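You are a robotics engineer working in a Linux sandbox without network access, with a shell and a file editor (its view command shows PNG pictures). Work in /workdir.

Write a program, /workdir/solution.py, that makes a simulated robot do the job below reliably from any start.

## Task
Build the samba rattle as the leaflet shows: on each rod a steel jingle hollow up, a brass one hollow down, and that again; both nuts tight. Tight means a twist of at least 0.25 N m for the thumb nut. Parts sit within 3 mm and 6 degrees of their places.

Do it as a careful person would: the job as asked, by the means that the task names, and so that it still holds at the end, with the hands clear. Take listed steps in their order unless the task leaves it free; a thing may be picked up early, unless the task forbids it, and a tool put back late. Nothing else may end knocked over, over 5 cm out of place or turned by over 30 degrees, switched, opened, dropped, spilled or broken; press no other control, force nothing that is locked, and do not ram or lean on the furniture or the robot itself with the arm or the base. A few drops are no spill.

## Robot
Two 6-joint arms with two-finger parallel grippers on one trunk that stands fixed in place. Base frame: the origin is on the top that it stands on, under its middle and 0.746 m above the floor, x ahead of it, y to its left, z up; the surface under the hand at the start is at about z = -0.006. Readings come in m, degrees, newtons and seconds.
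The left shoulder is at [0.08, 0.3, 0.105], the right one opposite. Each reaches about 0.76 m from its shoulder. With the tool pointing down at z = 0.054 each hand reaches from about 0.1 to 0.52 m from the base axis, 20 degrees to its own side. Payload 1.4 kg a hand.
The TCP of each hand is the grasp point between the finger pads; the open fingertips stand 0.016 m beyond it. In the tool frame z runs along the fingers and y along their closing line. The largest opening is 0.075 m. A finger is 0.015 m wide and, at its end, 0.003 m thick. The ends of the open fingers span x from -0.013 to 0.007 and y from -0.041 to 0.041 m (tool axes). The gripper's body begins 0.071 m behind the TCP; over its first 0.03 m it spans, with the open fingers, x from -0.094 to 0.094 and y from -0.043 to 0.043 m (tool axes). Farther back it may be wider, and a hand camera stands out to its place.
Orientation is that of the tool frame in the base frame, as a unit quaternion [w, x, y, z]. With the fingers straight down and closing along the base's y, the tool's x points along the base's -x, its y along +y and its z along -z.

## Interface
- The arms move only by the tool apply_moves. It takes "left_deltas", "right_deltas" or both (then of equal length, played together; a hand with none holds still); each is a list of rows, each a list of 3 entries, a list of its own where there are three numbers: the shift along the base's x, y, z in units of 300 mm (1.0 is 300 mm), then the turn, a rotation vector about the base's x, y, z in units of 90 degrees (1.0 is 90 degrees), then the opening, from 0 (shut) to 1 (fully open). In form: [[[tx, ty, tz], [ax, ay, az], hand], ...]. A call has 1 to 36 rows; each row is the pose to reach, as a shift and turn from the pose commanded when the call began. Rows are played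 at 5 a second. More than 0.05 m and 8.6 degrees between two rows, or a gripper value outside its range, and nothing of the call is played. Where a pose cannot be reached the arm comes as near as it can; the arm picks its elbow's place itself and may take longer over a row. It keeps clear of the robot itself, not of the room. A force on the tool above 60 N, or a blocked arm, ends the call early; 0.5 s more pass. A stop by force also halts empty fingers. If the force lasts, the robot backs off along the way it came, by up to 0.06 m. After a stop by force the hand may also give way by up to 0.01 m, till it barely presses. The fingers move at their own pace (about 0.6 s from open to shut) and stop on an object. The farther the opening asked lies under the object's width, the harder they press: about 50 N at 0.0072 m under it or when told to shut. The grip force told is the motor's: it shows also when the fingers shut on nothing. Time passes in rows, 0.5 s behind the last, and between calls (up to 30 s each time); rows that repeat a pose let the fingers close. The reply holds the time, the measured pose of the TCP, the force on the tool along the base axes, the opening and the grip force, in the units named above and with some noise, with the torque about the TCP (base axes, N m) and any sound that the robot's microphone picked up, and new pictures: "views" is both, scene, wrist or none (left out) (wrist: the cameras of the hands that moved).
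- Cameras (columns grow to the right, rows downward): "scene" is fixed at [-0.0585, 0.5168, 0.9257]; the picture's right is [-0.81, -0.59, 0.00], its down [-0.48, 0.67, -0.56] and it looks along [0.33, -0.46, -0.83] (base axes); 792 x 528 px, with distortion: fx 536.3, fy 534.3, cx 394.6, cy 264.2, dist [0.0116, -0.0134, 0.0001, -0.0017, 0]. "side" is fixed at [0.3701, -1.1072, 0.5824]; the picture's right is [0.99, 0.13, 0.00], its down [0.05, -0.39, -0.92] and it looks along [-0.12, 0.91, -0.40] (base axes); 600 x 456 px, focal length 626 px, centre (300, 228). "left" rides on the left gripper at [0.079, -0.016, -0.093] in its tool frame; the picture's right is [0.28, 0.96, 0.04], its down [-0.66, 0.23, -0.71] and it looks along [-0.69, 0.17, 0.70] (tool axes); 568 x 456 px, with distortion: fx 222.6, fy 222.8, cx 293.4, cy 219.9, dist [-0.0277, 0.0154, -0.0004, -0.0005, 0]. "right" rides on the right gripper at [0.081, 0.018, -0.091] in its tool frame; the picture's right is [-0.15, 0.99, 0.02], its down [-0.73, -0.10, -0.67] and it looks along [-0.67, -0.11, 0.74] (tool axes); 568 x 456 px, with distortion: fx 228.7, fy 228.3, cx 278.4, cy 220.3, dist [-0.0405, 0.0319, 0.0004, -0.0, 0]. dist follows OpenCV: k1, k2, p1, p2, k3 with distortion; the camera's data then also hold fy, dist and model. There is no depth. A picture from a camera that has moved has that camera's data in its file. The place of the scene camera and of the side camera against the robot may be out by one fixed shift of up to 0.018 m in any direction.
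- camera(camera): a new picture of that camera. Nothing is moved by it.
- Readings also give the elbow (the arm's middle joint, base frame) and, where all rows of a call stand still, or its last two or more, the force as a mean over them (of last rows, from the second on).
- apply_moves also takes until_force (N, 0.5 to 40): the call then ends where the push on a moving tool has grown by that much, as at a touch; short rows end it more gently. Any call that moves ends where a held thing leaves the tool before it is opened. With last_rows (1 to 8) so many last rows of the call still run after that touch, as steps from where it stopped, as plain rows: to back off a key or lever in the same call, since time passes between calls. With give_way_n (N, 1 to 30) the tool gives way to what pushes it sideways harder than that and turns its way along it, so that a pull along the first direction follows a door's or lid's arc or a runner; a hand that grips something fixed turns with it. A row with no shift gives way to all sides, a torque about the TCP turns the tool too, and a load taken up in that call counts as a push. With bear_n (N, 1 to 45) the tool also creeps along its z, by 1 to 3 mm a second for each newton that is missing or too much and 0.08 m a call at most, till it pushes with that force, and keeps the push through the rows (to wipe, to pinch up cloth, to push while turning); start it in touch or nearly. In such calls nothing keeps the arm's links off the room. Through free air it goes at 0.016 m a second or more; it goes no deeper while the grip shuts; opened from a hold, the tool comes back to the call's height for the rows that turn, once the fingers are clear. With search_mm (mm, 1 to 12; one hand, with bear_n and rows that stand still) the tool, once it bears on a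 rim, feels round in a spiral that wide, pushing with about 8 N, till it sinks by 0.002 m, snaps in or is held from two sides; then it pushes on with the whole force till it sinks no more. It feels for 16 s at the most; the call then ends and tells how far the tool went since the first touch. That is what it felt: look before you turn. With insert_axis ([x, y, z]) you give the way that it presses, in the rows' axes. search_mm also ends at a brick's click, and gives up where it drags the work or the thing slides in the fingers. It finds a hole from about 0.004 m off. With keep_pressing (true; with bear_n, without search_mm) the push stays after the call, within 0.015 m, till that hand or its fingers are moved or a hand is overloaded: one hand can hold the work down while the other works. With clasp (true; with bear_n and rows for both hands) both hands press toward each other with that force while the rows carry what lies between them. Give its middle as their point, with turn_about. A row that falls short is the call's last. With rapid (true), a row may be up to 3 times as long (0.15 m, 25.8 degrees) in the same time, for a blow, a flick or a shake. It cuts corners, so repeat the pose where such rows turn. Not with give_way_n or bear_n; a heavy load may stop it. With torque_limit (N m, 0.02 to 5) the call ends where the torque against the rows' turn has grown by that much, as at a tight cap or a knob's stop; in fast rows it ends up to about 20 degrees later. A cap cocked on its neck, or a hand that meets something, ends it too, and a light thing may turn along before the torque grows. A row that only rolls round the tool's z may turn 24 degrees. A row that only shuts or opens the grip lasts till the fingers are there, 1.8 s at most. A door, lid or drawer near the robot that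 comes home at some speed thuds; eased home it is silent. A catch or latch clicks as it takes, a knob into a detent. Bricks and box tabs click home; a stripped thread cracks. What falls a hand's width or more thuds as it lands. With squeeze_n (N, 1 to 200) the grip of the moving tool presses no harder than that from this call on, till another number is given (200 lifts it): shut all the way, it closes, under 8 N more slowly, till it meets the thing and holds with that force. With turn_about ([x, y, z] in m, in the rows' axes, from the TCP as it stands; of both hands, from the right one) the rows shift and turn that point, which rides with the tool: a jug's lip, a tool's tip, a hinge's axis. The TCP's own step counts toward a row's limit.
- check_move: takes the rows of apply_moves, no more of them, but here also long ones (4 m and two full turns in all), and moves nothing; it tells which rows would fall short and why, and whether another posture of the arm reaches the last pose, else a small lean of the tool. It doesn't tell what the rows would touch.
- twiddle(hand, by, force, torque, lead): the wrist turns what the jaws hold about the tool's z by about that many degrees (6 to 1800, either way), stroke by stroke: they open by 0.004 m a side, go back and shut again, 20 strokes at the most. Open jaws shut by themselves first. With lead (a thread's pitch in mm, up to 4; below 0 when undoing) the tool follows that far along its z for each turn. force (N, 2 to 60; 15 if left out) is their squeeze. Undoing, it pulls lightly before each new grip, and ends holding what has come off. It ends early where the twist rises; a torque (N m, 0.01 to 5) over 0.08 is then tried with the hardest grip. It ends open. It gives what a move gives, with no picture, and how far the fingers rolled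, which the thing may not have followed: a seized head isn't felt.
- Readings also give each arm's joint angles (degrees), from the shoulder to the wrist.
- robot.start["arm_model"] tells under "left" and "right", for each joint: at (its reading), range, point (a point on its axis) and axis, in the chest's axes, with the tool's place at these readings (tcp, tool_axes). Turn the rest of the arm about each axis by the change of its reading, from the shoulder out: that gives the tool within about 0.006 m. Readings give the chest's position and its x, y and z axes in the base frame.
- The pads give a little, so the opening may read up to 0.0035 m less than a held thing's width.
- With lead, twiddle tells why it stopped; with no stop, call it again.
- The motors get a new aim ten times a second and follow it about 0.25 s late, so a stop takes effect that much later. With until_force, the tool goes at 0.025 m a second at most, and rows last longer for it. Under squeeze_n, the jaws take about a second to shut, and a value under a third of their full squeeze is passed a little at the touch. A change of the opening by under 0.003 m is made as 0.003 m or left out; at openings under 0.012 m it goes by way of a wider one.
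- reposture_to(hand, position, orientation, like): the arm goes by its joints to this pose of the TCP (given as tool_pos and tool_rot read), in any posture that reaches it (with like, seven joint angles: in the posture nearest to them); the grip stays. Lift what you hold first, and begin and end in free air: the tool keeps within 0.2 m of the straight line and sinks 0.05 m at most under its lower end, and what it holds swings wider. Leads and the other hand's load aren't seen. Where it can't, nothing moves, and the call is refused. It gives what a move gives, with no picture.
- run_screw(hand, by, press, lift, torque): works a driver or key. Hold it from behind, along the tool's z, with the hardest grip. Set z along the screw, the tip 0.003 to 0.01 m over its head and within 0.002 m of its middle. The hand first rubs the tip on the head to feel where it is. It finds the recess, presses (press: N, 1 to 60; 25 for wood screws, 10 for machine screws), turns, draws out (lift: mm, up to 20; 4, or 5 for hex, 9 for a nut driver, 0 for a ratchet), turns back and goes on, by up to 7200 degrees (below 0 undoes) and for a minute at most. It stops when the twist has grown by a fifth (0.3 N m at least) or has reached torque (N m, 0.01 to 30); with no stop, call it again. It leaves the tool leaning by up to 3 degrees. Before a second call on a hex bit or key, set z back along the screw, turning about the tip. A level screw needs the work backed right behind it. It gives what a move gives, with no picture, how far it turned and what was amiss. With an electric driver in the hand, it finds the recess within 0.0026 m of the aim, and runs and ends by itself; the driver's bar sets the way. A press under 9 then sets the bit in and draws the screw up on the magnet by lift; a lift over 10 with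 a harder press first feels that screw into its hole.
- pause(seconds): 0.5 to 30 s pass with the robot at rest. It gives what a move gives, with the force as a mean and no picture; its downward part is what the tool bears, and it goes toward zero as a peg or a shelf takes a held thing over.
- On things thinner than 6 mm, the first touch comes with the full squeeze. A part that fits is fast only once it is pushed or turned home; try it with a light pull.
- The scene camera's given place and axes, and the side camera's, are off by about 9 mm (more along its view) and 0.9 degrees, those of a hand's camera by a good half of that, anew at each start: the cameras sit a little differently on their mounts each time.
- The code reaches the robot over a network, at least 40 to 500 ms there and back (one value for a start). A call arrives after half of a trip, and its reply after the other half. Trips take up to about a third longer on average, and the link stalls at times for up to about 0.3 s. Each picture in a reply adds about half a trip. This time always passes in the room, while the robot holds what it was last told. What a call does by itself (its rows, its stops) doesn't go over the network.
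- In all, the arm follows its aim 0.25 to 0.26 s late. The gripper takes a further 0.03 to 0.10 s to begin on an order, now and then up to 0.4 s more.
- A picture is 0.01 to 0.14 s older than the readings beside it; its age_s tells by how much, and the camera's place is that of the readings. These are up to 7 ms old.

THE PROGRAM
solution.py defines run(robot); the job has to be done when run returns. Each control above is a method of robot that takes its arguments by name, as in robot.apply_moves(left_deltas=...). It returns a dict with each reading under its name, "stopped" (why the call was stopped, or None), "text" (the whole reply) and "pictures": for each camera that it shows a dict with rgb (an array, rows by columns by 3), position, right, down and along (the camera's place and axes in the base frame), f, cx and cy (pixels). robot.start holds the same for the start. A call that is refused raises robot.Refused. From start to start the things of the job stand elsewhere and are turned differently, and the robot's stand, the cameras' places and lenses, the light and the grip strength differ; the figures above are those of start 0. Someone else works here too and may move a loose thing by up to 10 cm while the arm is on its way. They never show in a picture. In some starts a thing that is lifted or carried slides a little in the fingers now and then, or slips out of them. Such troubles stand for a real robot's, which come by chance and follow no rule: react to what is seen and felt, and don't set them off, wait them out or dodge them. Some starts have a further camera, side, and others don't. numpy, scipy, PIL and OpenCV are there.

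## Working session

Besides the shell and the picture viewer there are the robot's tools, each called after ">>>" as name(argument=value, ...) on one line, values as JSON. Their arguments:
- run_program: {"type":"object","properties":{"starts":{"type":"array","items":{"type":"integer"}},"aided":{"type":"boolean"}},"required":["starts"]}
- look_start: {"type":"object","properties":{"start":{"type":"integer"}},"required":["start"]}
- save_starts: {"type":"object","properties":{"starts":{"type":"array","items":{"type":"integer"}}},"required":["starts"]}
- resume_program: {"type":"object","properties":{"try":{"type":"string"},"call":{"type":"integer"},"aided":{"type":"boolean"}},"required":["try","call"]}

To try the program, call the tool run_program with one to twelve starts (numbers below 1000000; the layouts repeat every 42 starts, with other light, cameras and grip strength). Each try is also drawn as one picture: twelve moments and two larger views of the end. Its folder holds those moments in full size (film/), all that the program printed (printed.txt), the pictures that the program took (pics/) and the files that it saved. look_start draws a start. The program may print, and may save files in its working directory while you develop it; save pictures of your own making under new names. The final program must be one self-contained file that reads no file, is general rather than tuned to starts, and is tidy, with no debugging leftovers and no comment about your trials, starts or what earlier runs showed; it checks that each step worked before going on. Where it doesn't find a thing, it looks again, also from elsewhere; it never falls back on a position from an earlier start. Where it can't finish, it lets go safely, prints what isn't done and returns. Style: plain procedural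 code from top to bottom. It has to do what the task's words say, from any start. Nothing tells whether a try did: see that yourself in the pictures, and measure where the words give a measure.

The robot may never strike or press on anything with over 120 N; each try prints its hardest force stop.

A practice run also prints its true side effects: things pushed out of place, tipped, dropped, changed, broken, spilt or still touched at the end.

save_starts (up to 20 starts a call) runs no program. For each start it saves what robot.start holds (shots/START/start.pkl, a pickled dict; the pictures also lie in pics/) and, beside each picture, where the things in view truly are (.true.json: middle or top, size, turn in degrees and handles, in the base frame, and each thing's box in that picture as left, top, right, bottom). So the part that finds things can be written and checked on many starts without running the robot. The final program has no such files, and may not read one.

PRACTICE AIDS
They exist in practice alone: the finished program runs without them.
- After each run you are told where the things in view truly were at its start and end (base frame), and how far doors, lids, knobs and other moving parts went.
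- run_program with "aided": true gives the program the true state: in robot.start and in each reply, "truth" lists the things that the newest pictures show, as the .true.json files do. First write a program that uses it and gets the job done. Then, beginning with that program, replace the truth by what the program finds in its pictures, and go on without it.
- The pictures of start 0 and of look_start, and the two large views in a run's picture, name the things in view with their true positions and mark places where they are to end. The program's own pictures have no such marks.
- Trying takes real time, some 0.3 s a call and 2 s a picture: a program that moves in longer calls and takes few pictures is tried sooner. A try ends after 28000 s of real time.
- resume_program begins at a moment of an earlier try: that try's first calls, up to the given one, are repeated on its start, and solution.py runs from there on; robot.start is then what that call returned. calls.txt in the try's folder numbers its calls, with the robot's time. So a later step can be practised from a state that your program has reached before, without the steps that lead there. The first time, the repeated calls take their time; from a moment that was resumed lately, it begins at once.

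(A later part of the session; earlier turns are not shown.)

View /tmp/m0.png

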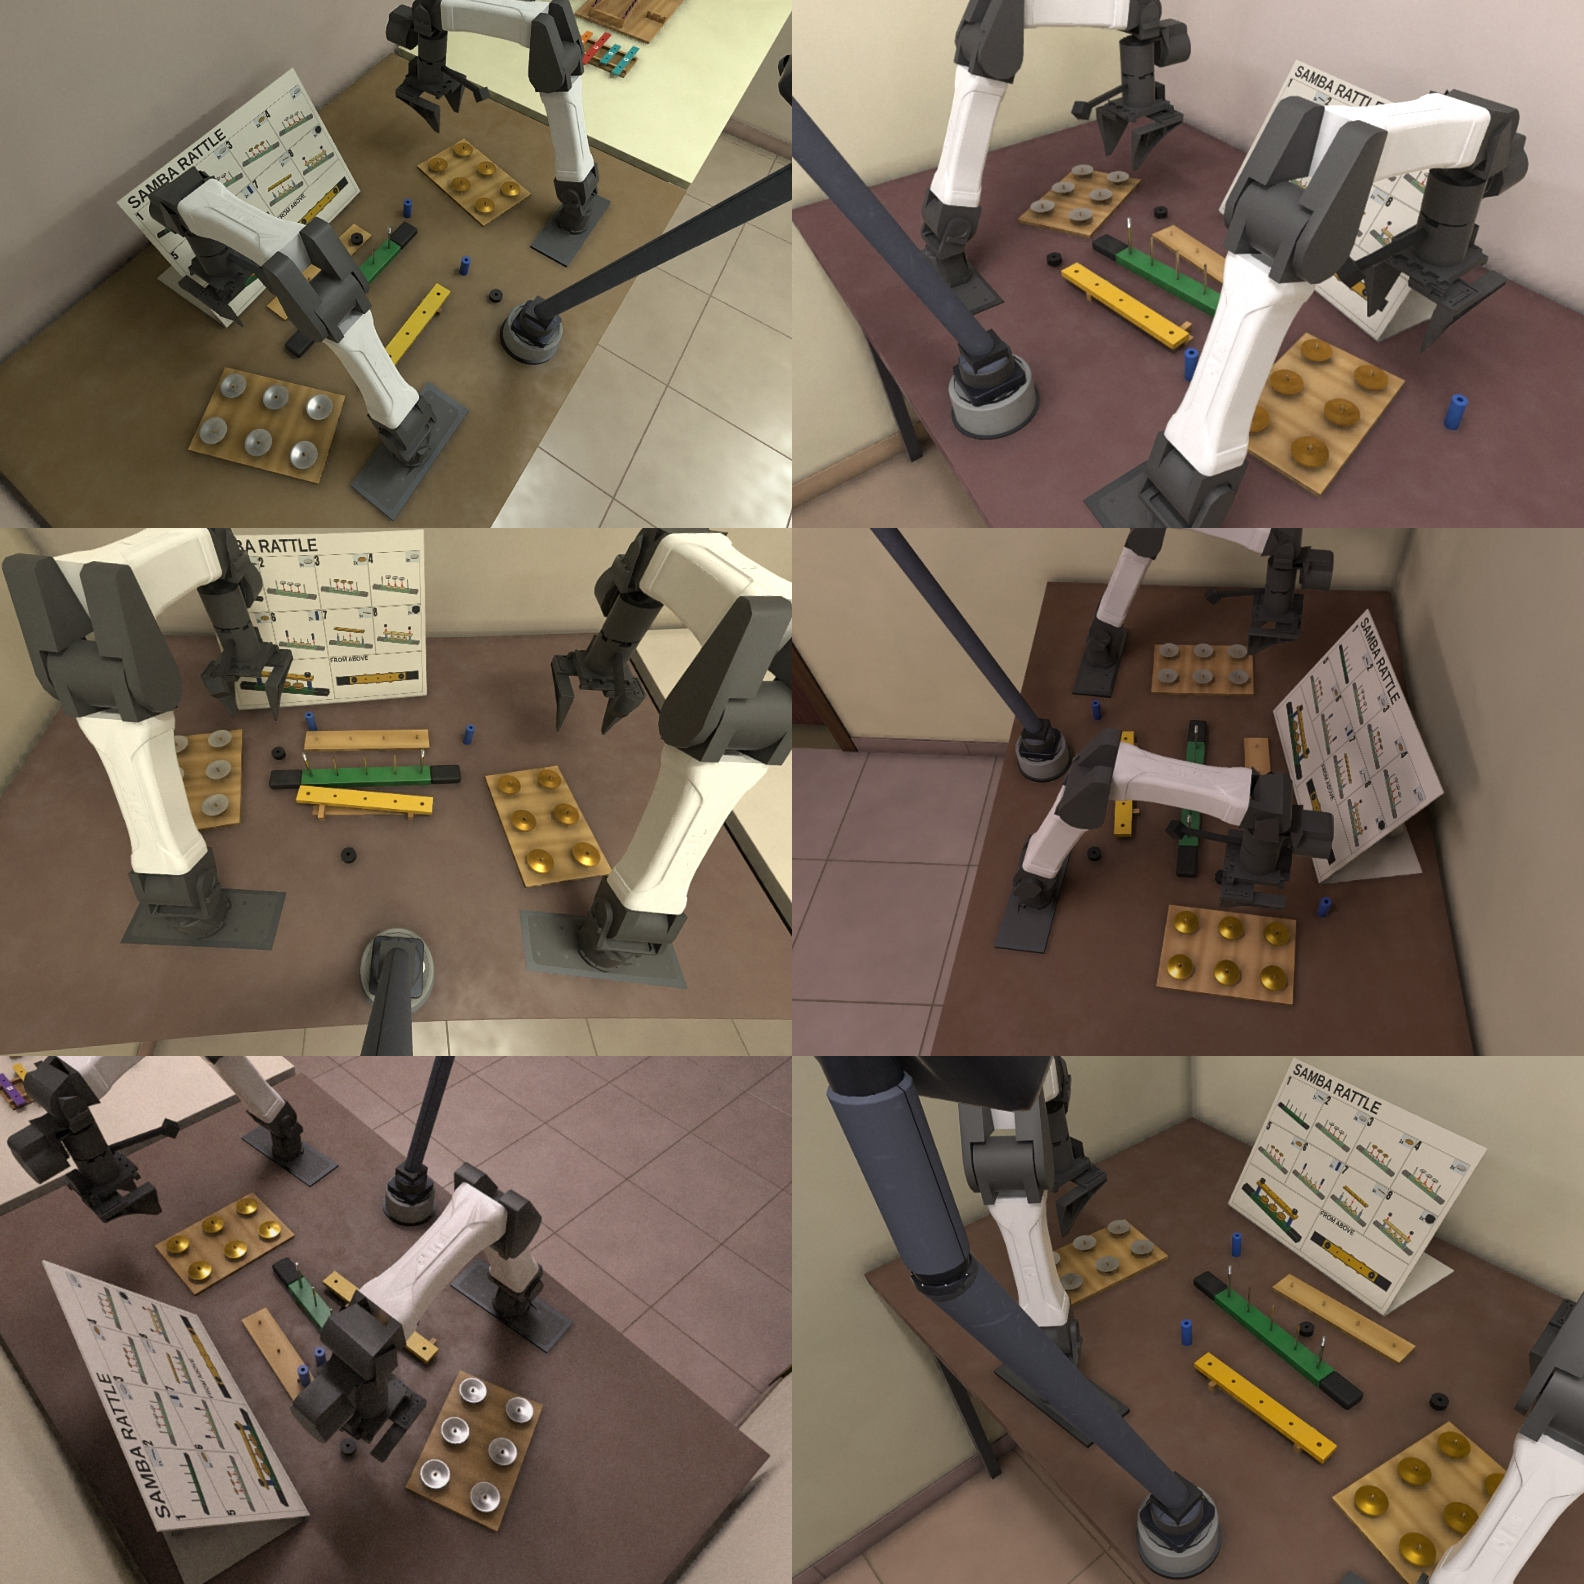

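```bash
cd /workdir; cat > /tmp/t.py <<'E'
import json,glob,pickle,sys
for s in range(int(sys.argv[1]),int(sys.argv[2])):
    seen={}
    for f in glob.glob(f'shots/{s}/pics/*.true.json'):
        for t in json.load(open(f))['things']:
            seen[(t['name'],tuple(t.get('centre',t.get('top'))))]=t
    d=pickle.load(open(f'shots/{s}/start.pkl','rb'))
    print('---',s,list(d['pictures']),d['pictures']['scene']['position'],d['pictures']['scene']['f'], d['pictures']['left']['f'],d['pictures']['right']['f'])
    import numpy as np
    for n in ('steel jingle','brass jingle'):
        c=np.array([k[1] for k in seen if k[0]==n]); print('  ',n,len(c),c.mean(0).round(3),c.min(0),c.max(0),[seen[k]['tilt'] for k in seen if k[0]==n], set(tuple(seen[k]['size']) for k in seen if k[0]==n))
    for k,t in seen.items():
        if 'jingle' not in k[0]: print('  ',k,t['size'],t['yaw'],t['tilt'],t['foot_top_z'], {a:b for a,b in t.items() if a not in('name','centre','size','yaw','tilt','foot_top_z','box')})
E
python3 /tmp/t.py 0 20
python3 -c "
from PIL import Image
a=Image.open('shots/5/pics/000_scene.png').crop((420,0,720,270)).resize((1200,1080),Image.LANCZOS);a.save('/tmp/a.png')"
```

```text
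--- 0 ['scene', 'right', 'left', 'side'] [-0.0585  0.5168  0.9257] 536.3 222.6 228.7
   steel jingle 6 [0.276 0.412 0.016] [0.188 0.344 0.016] [0.364 0.479 0.016] [0, 0, 0, 0, 0, 0] {(0.044, 0.042, 0.005)}
   brass jingle 6 [ 0.297 -0.275  0.015] [ 0.211 -0.333  0.015] [ 0.383 -0.216  0.015] [0, 0, 0, 1, 1, 0] {(0.044, 0.042, 0.005)}
   ('rattle frame', (0.332, 0.11, 0.038)) [0.37, 0.037, 0.089] -91.0 0 [-0.006, 0.083] {}
   ('top rail', (0.182, 0.142, 0.013)) [0.25, 0.032, 0.01] -89.0 0 [0.008, 0.018] {}
   ('spacer sleeve', (0.359, -0.102, 0.016)) [0.018, 0.018, 0.045] 150.0 0 [-0.006, 0.039] {}
   ('spacer sleeve', (0.179, -0.051, 0.016)) [0.018, 0.018, 0.045] -43.0 0 [-0.006, 0.039] {}
--- 1 ['scene', 'right', 'left', 'side'] [-0.1791 -0.5969  0.6341] 648.6 272.4 278.8
   steel jingle 6 [0.36  0.385 0.021] [0.272 0.31  0.021] [0.447 0.459 0.021] [0, 0, 0, 0, 0, 0] {(0.044, 0.042, 0.005)}
   brass jingle 6 [ 0.318 -0.25   0.02 ] [ 0.233 -0.306  0.02 ] [ 0.404 -0.194  0.02 ] [1, 1, 0, 0, 0, 1] {(0.044, 0.042, 0.005)}
   ('rattle frame', (0.335, 0.052, 0.043)) [0.37, 0.037, 0.089] -80.0 0 [-0.001, 0.088] {}
   ('top rail', (0.231, 0.057, 0.018)) [0.25, 0.032, 0.01] 98.0 0 [0.013, 0.023] {}
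   ('spacer sleeve', (0.229, -0.115, 0.021)) [0.018, 0.018, 0.045] -116.0 0 [-0.001, 0.044] {}
   ('spacer sleeve', (0.433, -0.376, 0.021)) [0.018, 0.018, 0.045] 26.0 0 [-0.001, 0.044] {}
--- 2 ['scene', 'right', 'left', 'side'] [-0.0747  0.0049  0.605 ] 357.8 294.0 287.3
   steel jingle 6 [0.305 0.403 0.022] [0.219 0.344 0.022] [0.391 0.463 0.022] [0, 0, 0, 0, 0, 0] {(0.044, 0.042, 0.005)}
   brass jingle 6 [ 0.265 -0.247  0.02 ] [ 0.18  -0.305  0.02 ] [ 0.35  -0.189  0.02 ] [1, 0, 0, 0, 0, 1] {(0.044, 0.042, 0.005)}
   ('rattle frame', (0.333, 0.086, 0.044)) [0.37, 0.037, 0.089] -83.0 0 [0.0, 0.089] {}
   ('top rail', (0.275, 0.081, 0.019)) [0.25, 0.032, 0.01] 89.0 0 [0.014, 0.024] {}
   ('spacer sleeve', (0.453, 0.218, 0.022)) [0.018, 0.018, 0.045] 139.0 0 [0.0, 0.045] {}
   ('spacer sleeve', (0.447, -0.115, 0.022)) [0.018, 0.018, 0.045] 114.0 0 [0.0, 0.045] {}
--- 3 ['scene', 'right', 'left', 'side'] [ 0.4005 -0.8275  1.1462] 704.8 257.5 250.4
   steel jingle 6 [0.292 0.298 0.017] [0.21  0.25  0.017] [0.374 0.345 0.017] [0, 0, 0, 0, 0, 0] {(0.044, 0.042, 0.005)}
   brass jingle 6 [ 0.414 -0.366  0.015] [ 0.335 -0.407  0.015] [ 0.492 -0.326  0.015] [0, 0, 1, 1, 1, 1] {(0.044, 0.042, 0.005)}
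   ('rattle frame', (0.312, -0.047, 0.039)) [0.37, 0.037, 0.089] -86.0 0 [-0.006, 0.083] {}
   ('top rail', (0.176, -0.044, 0.013)) [0.25, 0.032, 0.01] 99.0 0 [0.008, 0.018] {}
   ('spacer sleeve', (0.084, 0.131, 0.017)) [0.018, 0.018, 0.045] -88.0 0 [-0.006, 0.039] {}
   ('spacer sleeve', (0.571, -0.268, 0.017)) [0.018, 0.018, 0.045] 9.0 0 [-0.006, 0.039] {}
--- 4 ['scene', 'right', 'left', 'side'] [0.6764 0.5278 0.9244] 591.4 280.6 232.4
   steel jingle 6 [0.321 0.419 0.018] [0.235 0.359 0.018] [0.408 0.479 0.018] [0, 0, 0, 0, 0, 0] {(0.044, 0.042, 0.005)}
   brass jingle 6 [ 0.318 -0.202  0.016] [ 0.235 -0.253  0.016] [ 0.401 -0.152  0.016] [0, 0, 1, 0, 1, 0] {(0.044, 0.042, 0.005)}
   ('rattle frame', (0.323, 0.099, 0.04)) [0.37, 0.037, 0.089] -102.0 0 [-0.005, 0.084] {}
   ('top rail', (0.251, 0.142, 0.014)) [0.25, 0.032, 0.01] 90.0 0 [0.009, 0.019] {}
   ('spacer sleeve', (0.428, 0.137, 0.026)) [0.018, 0.018, 0.045] 69.0 0 [0.003, 0.048] {}
   ('spacer sleeve', (0.383, 0.129, 0.018)) [0.018, 0.018, 0.045] -123.0 0 [-0.005, 0.04] {}
--- 5 ['scene', 'right', 'left', 'side'] [-0.2817 -0.2596  0.788 ] 629.3 271.4 251.7
   steel jingle 6 [0.31  0.482 0.015] [0.226 0.429 0.015] [0.394 0.537 0.015] [0, 0, 0, 0, 0, 0] {(0.044, 0.042, 0.005)}
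   brass jingle 6 [ 0.259 -0.224  0.013] [ 0.173 -0.285  0.013] [ 0.345 -0.164  0.013] [1, 1, 0, 1, 0, 0] {(0.044, 0.042, 0.005)}
   ('rattle frame', (0.362, 0.117, 0.037)) [0.37, 0.037, 0.089] -100.0 0 [-0.007, 0.082] {}
   ('top rail', (0.229, 0.039, 0.012)) [0.25, 0.032, 0.01] -94.0 0 [0.007, 0.017] {}
   ('spacer sleeve', (0.499, 0.296, 0.015)) [0.018, 0.018, 0.045] 44.0 0 [-0.007, 0.038] {}
   ('spacer sleeve', (0.265, 0.217, 0.015)) [0.018, 0.018, 0.045] 169.0 0 [-0.007, 0.038] {}
--- 6 ['scene', 'right', 'left', 'side'] [-0.2886 -0.2743  0.769 ] 670.3 263.8 229.0
   steel jingle 6 [0.324 0.413 0.021] [0.236 0.342 0.021] [0.412 0.484 0.021] [0, 0, 0, 0, 0, 0] {(0.044, 0.042, 0.005)}
   brass jingle 6 [ 0.253 -0.182  0.019] [ 0.175 -0.225  0.019] [ 0.332 -0.14   0.019] [1, 0, 0, 0, 0, 0] {(0.044, 0.042, 0.005)}
   ('rattle frame', (0.309, 0.105, 0.043)) [0.37, 0.037, 0.089] -105.0 0 [-0.002, 0.087] {}
   ('top rail', (0.256, 0.113, 0.017)) [0.25, 0.032, 0.01] 81.0 0 [0.012, 0.022] {}
   ('spacer sleeve', (0.533, 0.237, 0.021)) [0.018, 0.018, 0.045] 106.0 0 [-0.002, 0.043] {}
   ('spacer sleeve', (0.189, -0.029, 0.021)) [0.018, 0.018, 0.045] -140.0 0 [-0.002, 0.043] {}
--- 7 ['scene', 'right', 'left', 'side'] [-0.223 -0.299  0.812] 606.4 242.8 272.5
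   steel jingle 6 [0.42  0.515 0.016] [0.337 0.431 0.016] [0.503 0.6   0.016] [0, 0, 0, 0, 0, 0] {(0.044, 0.042, 0.005)}
   brass jingle 6 [ 0.19  -0.116  0.014] [ 0.102 -0.186  0.014] [ 0.277 -0.044  0.014] [0, 0, 1, 0, 1, 0] {(0.044, 0.042, 0.005)}
   ('rattle frame', (0.342, 0.17, 0.038)) [0.37, 0.037, 0.089] -121.0 0 [-0.006, 0.083] {}
   ('top rail', (0.294, 0.282, 0.013)) [0.25, 0.032, 0.01] 56.0 0 [0.008, 0.018] {}
   ('spacer sleeve', (0.417, 0.211, 0.016)) [0.018, 0.018, 0.045] -124.0 0 [-0.006, 0.039] {}
   ('spacer sleeve', (0.397, -0.22, 0.016)) [0.018, 0.018, 0.045] -106.0 0 [-0.006, 0.039] {}
--- 8 ['scene', 'right', 'left', 'side'] [-0.188   0.4467  0.8508] 644.0 273.3 254.0
   steel jingle 6 [0.348 0.385 0.018] [0.267 0.339 0.018] [0.428 0.43  0.018] [0, 0, 0, 0, 0, 0] {(0.044, 0.042, 0.005)}
   brass jingle 6 [ 0.32  -0.27   0.016] [ 0.24  -0.315  0.016] [ 0.4   -0.225  0.016] [0, 1, 1, 1, 0, 0] {(0.044, 0.042, 0.005)}
   ('rattle frame', (0.328, 0.078, 0.04)) [0.37, 0.037, 0.089] -83.0 0 [-0.005, 0.084] {}
   ('top rail', (0.247, 0.002, 0.014)) [0.25, 0.032, 0.01] 99.0 0 [0.009, 0.019] {}
   ('spacer sleeve', (0.118, 0.142, 0.018)) [0.018, 0.018, 0.045] 4.0 0 [-0.005, 0.04] {}
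   ('spacer sleeve', (0.167, 0.187, 0.018)) [0.018, 0.018, 0.045] -102.0 0 [-0.005, 0.04] {}
--- 9 ['scene', 'right', 'left', 'side'] [ 0.0325 -0.6278  0.8696] 522.3 226.0 238.6
   steel jingle 6 [0.302 0.272 0.019] [0.221 0.225 0.019] [0.383 0.318 0.019] [0, 0, 0, 0, 0, 0] {(0.044, 0.042, 0.005)}
   brass jingle 6 [ 0.269 -0.382  0.017] [ 0.191 -0.469  0.017] [ 0.349 -0.296  0.017] [0, 0, 0, 0, 1, 1] {(0.044, 0.042, 0.005)}
   ('rattle frame', (0.354, -0.003, 0.041)) [0.37, 0.037, 0.089] -84.0 0 [-0.004, 0.085] {}
   ('top rail', (0.268, -0.084, 0.015)) [0.25, 0.032, 0.01] -78.0 0 [0.01, 0.02] {}
   ('spacer sleeve', (0.193, 0.077, 0.019)) [0.018, 0.018, 0.045] -159.0 0 [-0.004, 0.041] {}
   ('spacer sleeve', (0.489, -0.107, 0.027)) [0.018, 0.018, 0.045] 178.0 0 [0.004, 0.049] {}
--- 10 ['scene', 'right', 'left', 'side'] [ 0.3726 -0.8456  0.6519] 556.6 232.8 260.7
   steel jingle 6 [0.276 0.18  0.021] [0.198 0.139 0.021] [0.355 0.22  0.021] [0, 0, 0, 0, 0, 0] {(0.044, 0.042, 0.005)}
   brass jingle 6 [ 0.442 -0.41   0.019] [ 0.355 -0.48   0.019] [ 0.53  -0.341  0.019] [0, 0, 1, 0, 0, 0] {(0.044, 0.042, 0.005)}
   ('rattle frame', (0.318, -0.115, 0.043)) [0.37, 0.037, 0.089] -85.0 0 [-0.002, 0.087] {}
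   ('top rail', (0.249, -0.186, 0.017)) [0.25, 0.032, 0.01] 86.0 0 [0.012, 0.022] {}
   ('spacer sleeve', (0.375, -0.151, 0.021)) [0.018, 0.018, 0.045] 12.0 0 [-0.002, 0.043] {}
   ('spacer sleeve', (0.118, -0.434, 0.021)) [0.018, 0.018, 0.045] 58.0 0 [-0.002, 0.043] {}
--- 11 ['scene', 'right', 'left', 'side'] [-0.3084 -0.6653  1.0094] 735.5 239.7 292.3
   steel jingle 6 [0.361 0.399 0.015] [0.277 0.345 0.015] [0.445 0.453 0.015] [0, 0, 0, 0, 0, 0] {(0.044, 0.042, 0.005)}
   brass jingle 6 [ 0.367 -0.27   0.013] [ 0.288 -0.31   0.013] [ 0.444 -0.23   0.013] [1, 0, 1, 0, 1, 1] {(0.044, 0.042, 0.005)}
   ('rattle frame', (0.334, 0.045, 0.037)) [0.37, 0.037, 0.089] 103.0 0 [-0.008, 0.081] {}
   ('top rail', (0.194, -0.005, 0.011)) [0.25, 0.032, 0.01] 95.0 0 [0.006, 0.016] {}
   ('spacer sleeve', (0.061, 0.158, 0.015)) [0.018, 0.018, 0.045] 136.0 0 [-0.008, 0.037] {}
   ('spacer sleeve', (0.436, 0.143, 0.023)) [0.018, 0.018, 0.045] 173.0 0 [0.0, 0.045] {}
--- 12 ['scene', 'right', 'left', 'side'] [-0.2902 -0.4813  1.0671] 706.8 260.2 239.9
   steel jingle 6 [0.505 0.394 0.013] [0.428 0.307 0.013] [0.583 0.481 0.013] [0, 0, 0, 0, 0, 0] {(0.044, 0.042, 0.005)}
   brass jingle 6 [ 0.136 -0.136  0.011] [ 0.056 -0.222  0.011] [ 0.218 -0.051  0.011] [0, 1, 1, 1, 0, 0] {(0.044, 0.042, 0.005)}
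   ('rattle frame', (0.32, 0.094, 0.035)) [0.37, 0.037, 0.089] -132.0 0 [-0.01, 0.079] {}
   ('top rail', (0.274, 0.214, 0.009)) [0.25, 0.032, 0.01] -135.0 0 [0.004, 0.014] {}
   ('spacer sleeve', (0.249, 0.351, 0.013)) [0.018, 0.018, 0.045] 67.0 0 [-0.01, 0.035] {}
   ('spacer sleeve', (0.547, 0.101, 0.013)) [0.018, 0.018, 0.045] -154.0 0 [-0.01, 0.035] {}
--- 13 ['scene', 'right', 'left', 'side'] [-0.1104 -0.7221  0.8013] 597.5 271.6 262.8
   steel jingle 6 [0.23  0.149 0.016] [0.152 0.107 0.016] [0.309 0.191 0.016] [0, 0, 0, 0, 0, 0] {(0.044, 0.042, 0.005)}
   brass jingle 6 [ 0.254 -0.486  0.014] [ 0.166 -0.56   0.014] [ 0.342 -0.413  0.014] [1, 1, 1, 0, 1, 1] {(0.044, 0.042, 0.005)}
   ('rattle frame', (0.306, -0.127, 0.038)) [0.37, 0.037, 0.089] -91.0 0 [-0.007, 0.082] {}
   ('top rail', (0.209, -0.145, 0.012)) [0.25, 0.032, 0.01] 101.0 0 [0.007, 0.017] {}
   ('spacer sleeve', (0.523, 0.048, 0.016)) [0.018, 0.018, 0.045] 96.0 0 [-0.007, 0.038] {}
   ('spacer sleeve', (0.405, -0.208, 0.024)) [0.018, 0.018, 0.045] -23.0 0 [0.001, 0.046] {}
--- 14 ['scene', 'right', 'left', 'side'] [-0.9477 -0.3808  1.0608] 706.8 215.6 213.5
   steel jingle 6 [0.531 0.445 0.017] [0.443 0.378 0.017] [0.619 0.511 0.017] [0, 0, 0, 0, 0, 0] {(0.044, 0.042, 0.005)}
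   brass jingle 6 [ 0.223 -0.11   0.015] [ 0.14  -0.194  0.015] [ 0.306 -0.027  0.015] [1, 0, 1, 0, 1, 1] {(0.044, 0.042, 0.005)}
   ('rattle frame', (0.378, 0.203, 0.039)) [0.37, 0.037, 0.089] -122.0 0 [-0.005, 0.084] {}
   ('top rail', (0.298, 0.304, 0.014)) [0.25, 0.032, 0.01] -96.0 0 [0.009, 0.019] {}
   ('spacer sleeve', (0.701, 0.33, 0.017)) [0.018, 0.018, 0.045] -87.0 0 [-0.005, 0.04] {}
   ('spacer sleeve', (0.435, 0.002, 0.017)) [0.018, 0.018, 0.045] 161.0 0 [-0.005, 0.04] {}
--- 15 ['scene', 'right', 'left', 'side'] [0.0167 0.5044 0.8971] 500.2 237.6 253.4
   steel jingle 6 [0.333 0.359 0.021] [0.25  0.307 0.021] [0.416 0.411 0.021] [0, 0, 0, 0, 0, 0] {(0.044, 0.042, 0.005)}
   brass jingle 6 [ 0.307 -0.307  0.019] [ 0.223 -0.361  0.019] [ 0.391 -0.251  0.019] [1, 1, 1, 0, 1, 1] {(0.044, 0.042, 0.005)}
   ('rattle frame', (0.319, 0.0, 0.043)) [0.37, 0.037, 0.089] -80.0 0 [-0.002, 0.087] {}
   ('top rail', (0.219, 0.018, 0.017)) [0.25, 0.032, 0.01] 82.0 0 [0.012, 0.022] {}
   ('spacer sleeve', (0.472, 0.255, 0.021)) [0.018, 0.018, 0.045] 39.0 0 [-0.002, 0.043] {}
   ('spacer sleeve', (0.062, -0.095, 0.021)) [0.018, 0.018, 0.045] 52.0 0 [-0.002, 0.043] {}
--- 16 ['scene', 'right', 'left', 'side'] [-0.0929 -0.5746  0.6532] 619.0 270.5 265.9
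   steel jingle 6 [0.452 0.302 0.014] [0.364 0.238 0.014] [0.539 0.366 0.014] [0, 0, 0, 0, 0, 0] {(0.044, 0.042, 0.005)}
   brass jingle 6 [ 0.339 -0.283  0.012] [ 0.257 -0.333  0.012] [ 0.421 -0.234  0.012] [1, 1, 1, 1, 0, 0] {(0.044, 0.042, 0.005)}
   ('rattle frame', (0.311, 0.001, 0.036)) [0.37, 0.037, 0.089] -101.0 0 [-0.009, 0.08] {}
   ('top rail', (0.248, 0.014, 0.01)) [0.25, 0.032, 0.01] 78.0 0 [0.005, 0.015] {}
   ('spacer sleeve', (0.386, 0.105, 0.014)) [0.018, 0.018, 0.045] 180.0 0 [-0.009, 0.036] {}
   ('spacer sleeve', (0.162, -0.095, 0.014)) [0.018, 0.018, 0.045] 2.0 0 [-0.009, 0.036] {}
--- 17 ['scene', 'right', 'left', 'side'] [0.6099 0.5701 0.8159] 548.8 259.7 276.5
   steel jingle 6 [0.288 0.429 0.018] [0.204 0.373 0.018] [0.373 0.485 0.018] [0, 0, 0, 0, 0, 0] {(0.044, 0.042, 0.005)}
   brass jingle 6 [ 0.263 -0.241  0.017] [ 0.182 -0.289  0.017] [ 0.345 -0.193  0.017] [1, 1, 0, 1, 1, 1] {(0.044, 0.042, 0.005)}
   ('rattle frame', (0.376, 0.071, 0.04)) [0.37, 0.037, 0.089] -100.0 0 [-0.004, 0.085] {}
   ('top rail', (0.242, 0.14, 0.015)) [0.25, 0.032, 0.01] 75.0 0 [0.01, 0.02] {}
   ('spacer sleeve', (0.527, 0.115, 0.018)) [0.018, 0.018, 0.045] -118.0 0 [-0.004, 0.041] {}
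   ('spacer sleeve', (0.256, -0.031, 0.018)) [0.018, 0.018, 0.045] 50.0 0 [-0.004, 0.041] {}
--- 18 ['scene', 'right', 'left', 'side'] [-0.297  -0.3104  1.2135] 699.8 251.7 262.2
   steel jingle 6 [0.396 0.557 0.014] [0.31  0.497 0.014] [0.482 0.617 0.014] [0, 0, 0, 0, 0, 0] {(0.044, 0.042, 0.005)}
   brass jingle 6 [ 0.218 -0.112  0.012] [ 0.132 -0.183  0.012] [ 0.306 -0.041  0.012] [1, 1, 0, 1, 1, 1] {(0.044, 0.042, 0.005)}
   ('rattle frame', (0.345, 0.221, 0.036)) [0.37, 0.037, 0.089] -98.0 0 [-0.009, 0.08] {}
   ('top rail', (0.279, 0.18, 0.01)) [0.25, 0.032, 0.01] 78.0 0 [0.005, 0.015] {}
   ('spacer sleeve', (0.251, 0.377, 0.014)) [0.018, 0.018, 0.045] 58.0 0 [-0.009, 0.036] {}
   ('spacer sleeve', (0.485, 0.132, 0.014)) [0.018, 0.018, 0.045] 24.0 0 [-0.009, 0.036] {}
--- 19 ['scene', 'right', 'left', 'side'] [-0.324  -0.3949  0.6465] 686.5 242.7 265.4
   steel jingle 6 [0.342 0.532 0.016] [0.262 0.488 0.016] [0.422 0.577 0.016] [0, 0, 0, 0, 0, 0] {(0.044, 0.042, 0.005)}
   brass jingle 6 [ 0.252 -0.129  0.014] [ 0.167 -0.186  0.014] [ 0.337 -0.073  0.014] [1, 1, 1, 0, 0, 1] {(0.044, 0.042, 0.005)}
   ('rattle frame', (0.354, 0.224, 0.038)) [0.37, 0.037, 0.089] -93.0 0 [-0.007, 0.082] {}
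   ('top rail', (0.23, 0.196, 0.012)) [0.25, 0.032, 0.01] 86.0 0 [0.007, 0.017] {}
   ('spacer sleeve', (0.305, 0.192, 0.016)) [0.018, 0.018, 0.045] 9.0 0 [-0.007, 0.038] {}
   ('spacer sleeve', (0.24, 0.027, 0.016)) [0.018, 0.018, 0.045] 61.0 0 [-0.007, 0.038] {}
```

View /tmp/a.png

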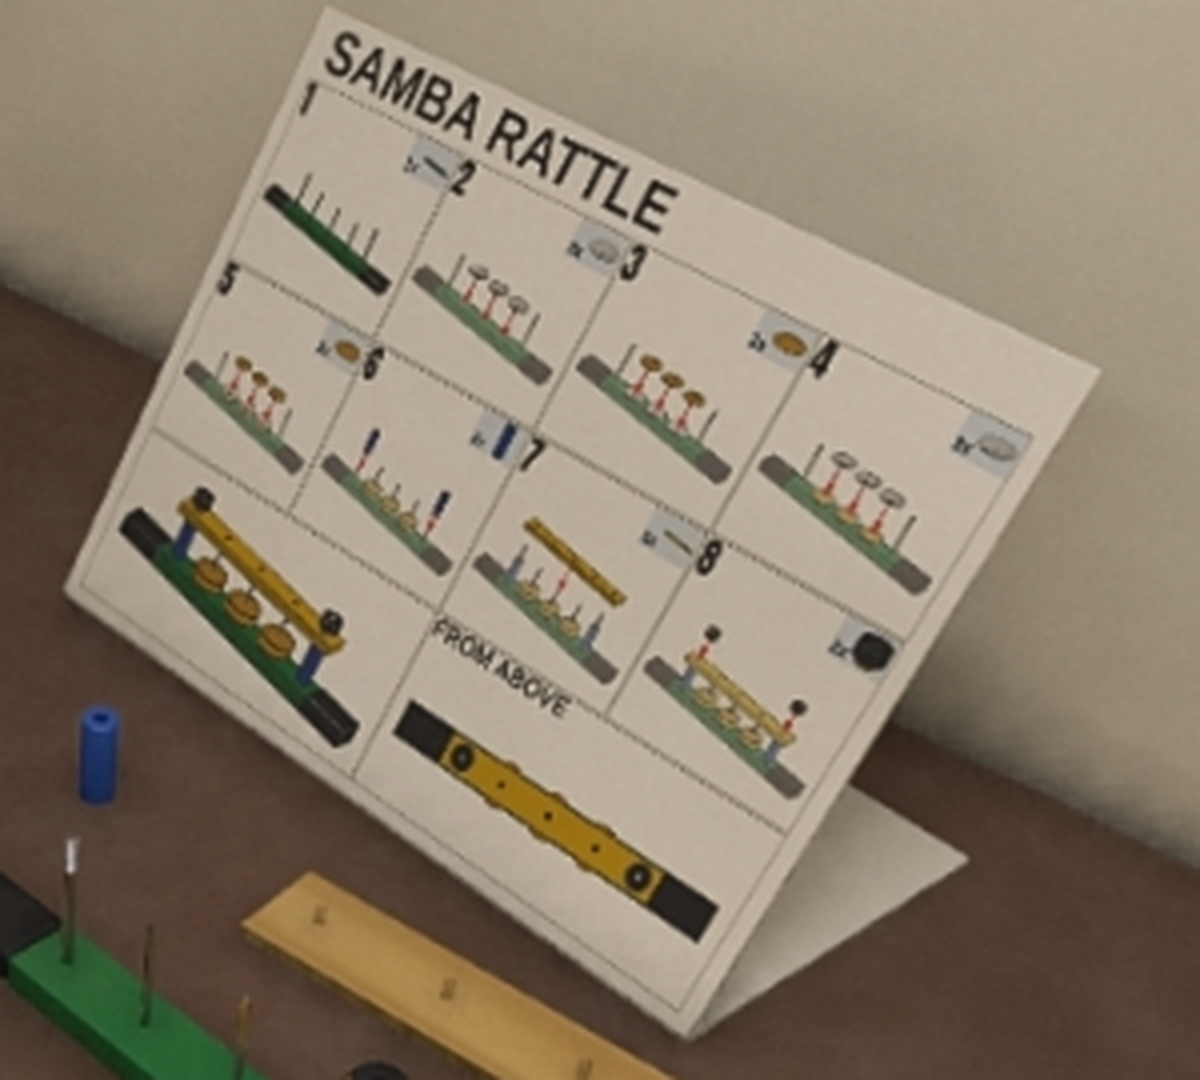

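>>> save_starts(starts=[20,21,22,23,24,25,26,27,28,29,30,31,32,33,34,35,36,37,38,39])

```text
shots/20: start.pkl, pics/000_scene.true.json, pics/000_right.true.json, pics/000_left.true.json, pics/000_side.true.json
shots/21: start.pkl, pics/000_scene.true.json, pics/000_right.true.json, pics/000_left.true.json, pics/000_side.true.json
shots/22: start.pkl, pics/000_scene.true.json, pics/000_right.true.json, pics/000_left.true.json, pics/000_side.true.json
shots/23: start.pkl, pics/000_scene.true.json, pics/000_right.true.json, pics/000_left.true.json, pics/000_side.true.json
shots/24: start.pkl, pics/000_scene.true.json, pics/000_right.true.json, pics/000_left.true.json, pics/000_side.true.json
shots/25: start.pkl, pics/000_scene.true.json, pics/000_right.true.json, pics/000_left.true.json, pics/000_side.true.json
shots/26: start.pkl, pics/000_scene.true.json, pics/000_right.true.json, pics/000_left.true.json, pics/000_side.true.json
shots/27: start.pkl, pics/000_scene.true.json, pics/000_right.true.json, pics/000_left.true.json, pics/000_side.true.json
shots/28: start.pkl, pics/000_scene.true.json, pics/000_right.true.json, pics/000_left.true.json, pics/000_side.true.json
shots/29: start.pkl, pics/000_scene.true.json, pics/000_right.true.json, pics/000_left.true.json, pics/000_side.true.json
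shots/30: start.pkl, pics/000_scene.true.json, pics/000_right.true.json, pics/000_left.true.json, pics/000_side.true.json
shots/31: start.pkl, pics/000_scene.true.json, pics/000_right.true.json, pics/000_left.true.json, pics/000_side.true.json
shots/32: start.pkl, pics/000_scene.true.json, pics/000_right.true.json, pics/000_left.true.json, pics/000_side.true.json
shots/33: start.pkl, pics/000_scene.true.json, pics/000_right.true.json, pics/000_left.true.json, pics/000_side.true.json
shots/34: start.pkl, pics/000_scene.true.json, pics/000_right.true.json, pics/000_left.true.json, pics/000_side.true.json
shots/35: start.pkl, pics/000_scene.true.json, pics/000_right.true.json, pics/000_left.true.json, pics/000_side.true.json
shots/36: start.pkl, pics/000_scene.true.json, pics/000_right.true.json, pics/000_left.true.json, pics/000_side.true.json
shots/37: start.pkl, pics/000_scene.true.json, pics/000_right.true.json, pics/000_left.true.json, pics/000_side.true.json
shots/38: start.pkl, pics/000_scene.true.json, pics/000_right.true.json, pics/000_left.true.json, pics/000_side.true.json
shots/39: start.pkl, pics/000_scene.true.json, pics/000_right.true.json, pics/000_left.true.json, pics/000_side.true.json
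```

>>> save_starts(starts=[40,41,42,43,44,45,84,85])

```text
shots/40: start.pkl, pics/000_scene.true.json, pics/000_right.true.json, pics/000_left.true.json, pics/000_side.true.json
shots/41: start.pkl, pics/000_scene.true.json, pics/000_right.true.json, pics/000_left.true.json, pics/000_side.true.json
shots/42: start.pkl, pics/000_scene.true.json, pics/000_right.true.json, pics/000_left.true.json, pics/000_side.true.json
shots/43: start.pkl, pics/000_scene.true.json, pics/000_right.true.json, pics/000_left.true.json, pics/000_side.true.json
shots/44: start.pkl, pics/000_scene.true.json, pics/000_right.true.json, pics/000_left.true.json, pics/000_side.true.json
shots/45: start.pkl, pics/000_scene.true.json, pics/000_right.true.json, pics/000_left.true.json, pics/000_side.true.json
shots/84: start.pkl, pics/000_scene.true.json, pics/000_right.true.json, pics/000_left.true.json, pics/000_side.true.json
shots/85: start.pkl, pics/000_scene.true.json, pics/000_right.true.json, pics/000_left.true.json, pics/000_side.true.json
```

```bash
cd /workdir; mkdir -p dev; cat > dev/truths.py <<'E'
import json,glob,pickle,sys,numpy as np
def truth(s):
    seen={}
    for f in glob.glob(f'/workdir/shots/{s}/pics/*.true.json'):
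        for t in json.load(open(f))['things']:
            seen[(t['name'],tuple(t.get('centre',t.get('top'))))]=t
    return list(seen.values())
if __name__=='__main__':
  for s in list(range(20,46))+[84,85]:
    T=truth(s)
    o=f'{s}: '
    for n in ('steel jingle','brass jingle'):
        c=np.array([t['centre'] for t in T if t['name']==n]); o+=f"{n[:2]}{len(c)} {c.mean(0)[0]:.2f},{c.mean(0)[1]:.2f} | "
    for t in T:
        if 'jingle' not in t['name']: o+=f"{t['name'].split()[-1]} {t['centre'][0]:.2f},{t['centre'][1]:.2f} "+(f"y{t['yaw']:.0f}" if 'slee' not in t['name'] else f"t{t['tilt']}")+' | '
    print(o)
E
python3 dev/truths.py; python3 -c "
import numpy,scipy,cv2,PIL;print(numpy.__version__,scipy.__version__,cv2.__version__,PIL.__version__)
import importlib
for m in ['matplotlib','torch','sklearn','mujoco','numba','skimage']:
    try: importlib.import_module(m);print(m,'ok')
    except Exception as e: print(m,'no')
"
cat > dev/topdown.py <<'E'
import pickle,numpy as np,cv2,sys
def proj(p,P):
    R=np.array([p['right'],p['down'],p['along']]);q=(P-p['position'])@R.T
    x=q[...,0]/q[...,2];y=q[...,1]/q[...,2]
    d=p.get('dist',[0]*5);r2=x*x+y*y;k=1+d[0]*r2+d[1]*r2*r2
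    return np.stack([p['f']*(x*k+2*d[2]*x*y+d[3]*(r2+2*x*x))+p['cx'],p.get('fy',p['f'])*(y*k+d[2]*(r2+2*y*y)+2*d[3]*x*y)+p['cy']],-1)
if __name__=='__main__':
  X,Y=np.meshgrid(np.arange(0.85,-0.1,-0.004),np.arange(0.8,-0.8,-0.004),indexing='ij')
  P=np.stack([X,Y,0*X],-1)
  ims=[]
  for s in range(44):
    p=pickle.load(open(f'shots/{s}/start.pkl','rb'))['pictures']['scene']
    uv=proj(p,P).astype(np.float32)
    im=cv2.remap(p['rgb'],uv[...,0],uv[...,1],cv2.INTER_LINEAR)[...,::-1].copy()
    cv2.putText(im,str(s),(5,20),0,0.7,(0,255,255),2)
    ims.append(im)
  for k,(a,b) in enumerate([(0,20),(20,44)]):
    cv2.imwrite(f'/tmp/td{k}.png',np.vstack([np.hstack(ims[i:i+4]) for i in range(a,b,4)]))
E
python3 dev/topdown.py
```

```text
20: st6 0.32,0.37 | br6 0.28,-0.28 | frame 0.33,0.07 y-81 | rail 0.24,-0.02 y-82 | sleeve 0.43,0.26 t0 | sleeve 0.23,0.17 t0 | 
21: st6 0.20,0.49 | br6 0.36,-0.09 | frame 0.29,0.21 y-78 | rail 0.23,0.20 y-66 | sleeve 0.06,0.59 t0 | sleeve 0.08,0.06 t0 | 
22: st6 0.25,0.26 | br6 0.34,-0.33 | frame 0.30,-0.04 y-93 | rail 0.21,-0.02 y80 | sleeve 0.37,0.16 t0 | sleeve 0.37,0.10 t90 | 
23: st6 0.30,0.49 | br6 0.26,-0.15 | frame 0.37,0.14 y-103 | rail 0.28,0.09 y80 | sleeve 0.43,-0.04 t0 | sleeve 0.23,0.27 t0 | 
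24: st6 0.34,0.42 | br6 0.28,-0.24 | frame 0.32,0.09 y-92 | rail 0.25,0.05 y93 | sleeve 0.62,0.26 t0 | sleeve 0.02,-0.08 t0 | 
25: st6 0.17,0.57 | br6 0.34,-0.08 | frame 0.32,0.24 y-83 | rail 0.21,0.17 y96 | sleeve 0.23,0.42 t0 | sleeve 0.15,0.10 t0 | 
26: st6 0.12,0.66 | br6 0.28,-0.02 | frame 0.26,0.32 y-74 | rail 0.16,0.33 y100 | sleeve 0.34,0.28 t0 | sleeve 0.29,0.40 t0 | 
27: st6 0.32,0.50 | br6 0.36,-0.16 | frame 0.32,0.18 y-95 | rail 0.19,0.26 y72 | sleeve 0.28,0.33 t0 | sleeve 0.39,0.33 t0 | 
28: st6 0.31,0.42 | br6 0.27,-0.25 | frame 0.27,0.09 y-94 | rail 0.19,0.06 y81 | sleeve 0.33,0.25 t0 | sleeve 0.40,-0.10 t0 | 
29: st6 0.28,0.56 | br6 0.35,-0.11 | frame 0.20,0.40 y170 | rail 0.28,0.17 y83 | sleeve 0.53,0.50 t0 | sleeve 0.29,0.01 t0 | 
30: st6 0.54,0.46 | br6 0.20,-0.13 | frame 0.35,0.15 y-126 | rail 0.28,0.18 y55 | sleeve 0.54,0.24 t0 | sleeve 0.47,0.19 t0 | 
31: st6 0.36,0.43 | br6 0.41,-0.26 | frame 0.35,0.09 y-98 | rail 0.25,0.16 y82 | sleeve 0.45,0.17 t0 | sleeve 0.24,-0.11 t0 | 
32: st6 0.33,0.42 | br6 0.33,-0.22 | frame 0.30,0.09 y-89 | rail 0.18,0.14 y92 | sleeve 0.24,0.24 t0 | sleeve 0.32,-0.41 t0 | 
33: st6 0.33,0.39 | br6 0.30,-0.29 | frame 0.33,0.04 y-91 | rail 0.25,0.09 y86 | sleeve 0.14,0.08 t0 | sleeve 0.38,-0.05 t0 | 
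34: st6 0.21,0.51 | br6 0.24,-0.10 | frame 0.30,0.19 y-84 | rail 0.19,0.15 y-97 | sleeve 0.35,0.22 t0 | sleeve 0.45,0.13 t0 | 
35: st6 0.33,0.33 | br6 0.30,-0.28 | frame 0.34,0.03 y-101 | rail 0.25,0.04 y87 | sleeve 0.38,-0.14 t0 | sleeve 0.14,-0.08 t0 | 
36: st6 0.36,0.28 | br6 0.25,-0.35 | frame 0.34,-0.02 y-94 | rail 0.26,0.00 y104 | sleeve 0.41,0.41 t0 | sleeve 0.41,0.13 t0 | 
37: st6 0.40,0.41 | br6 0.30,-0.23 | frame 0.34,0.06 y-99 | rail 0.22,0.07 y77 | sleeve 0.36,-0.12 t0 | sleeve 0.42,-0.12 t0 | 
38: st6 0.35,0.38 | br6 0.35,-0.26 | frame 0.38,0.05 y-97 | rail 0.28,0.10 y93 | sleeve 0.61,0.34 t0 | sleeve 0.52,0.09 t0 | 
39: st6 0.42,0.35 | br6 0.40,-0.30 | frame 0.34,0.03 y-88 | rail 0.24,-0.05 y86 | sleeve 0.49,0.18 t0 | sleeve 0.09,-0.12 t0 | 
40: st6 0.30,0.45 | br6 0.29,-0.25 | frame 0.33,0.10 y-88 | rail 0.26,0.11 y94 | sleeve 0.39,0.03 t0 | sleeve 0.18,0.15 t0 | 
41: st6 0.49,0.52 | br6 0.22,-0.11 | frame 0.22,0.29 y82 | rail 0.33,0.17 y-107 | sleeve 0.46,0.36 t0 | sleeve 0.39,-0.04 t0 | 
42: st6 0.28,0.41 | br6 0.30,-0.27 | frame 0.33,0.11 y-91 | rail 0.18,0.14 y-89 | sleeve 0.36,-0.10 t0 | sleeve 0.18,-0.05 t0 | 
43: st6 0.36,0.38 | br6 0.32,-0.25 | frame 0.34,0.05 y-80 | rail 0.23,0.06 y98 | sleeve 0.23,-0.12 t0 | sleeve 0.43,-0.38 t0 | 
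44: st6 0.31,0.40 | br6 0.27,-0.25 | frame 0.33,0.09 y-83 | rail 0.28,0.08 y89 | sleeve 0.45,0.22 t0 | sleeve 0.45,-0.12 t0 | 
45: st6 0.29,0.30 | br6 0.41,-0.37 | frame 0.31,-0.05 y-86 | rail 0.18,-0.04 y99 | sleeve 0.08,0.13 t0 | sleeve 0.57,-0.27 t0 | 
84: st6 0.28,0.41 | br6 0.30,-0.27 | frame 0.33,0.11 y-91 | rail 0.18,0.14 y-89 | sleeve 0.36,-0.10 t0 | sleeve 0.18,-0.05 t0 | 
85: st6 0.36,0.38 | br6 0.32,-0.25 | frame 0.34,0.05 y-80 | rail 0.23,0.06 y98 | sleeve 0.23,-0.12 t0 | sleeve 0.43,-0.38 t0 | 
2.3.5 1.16.1 4.12.0 12.3.0
matplotlib no
torch no
sklearn no
mujoco ok
numba no
skimage no
```

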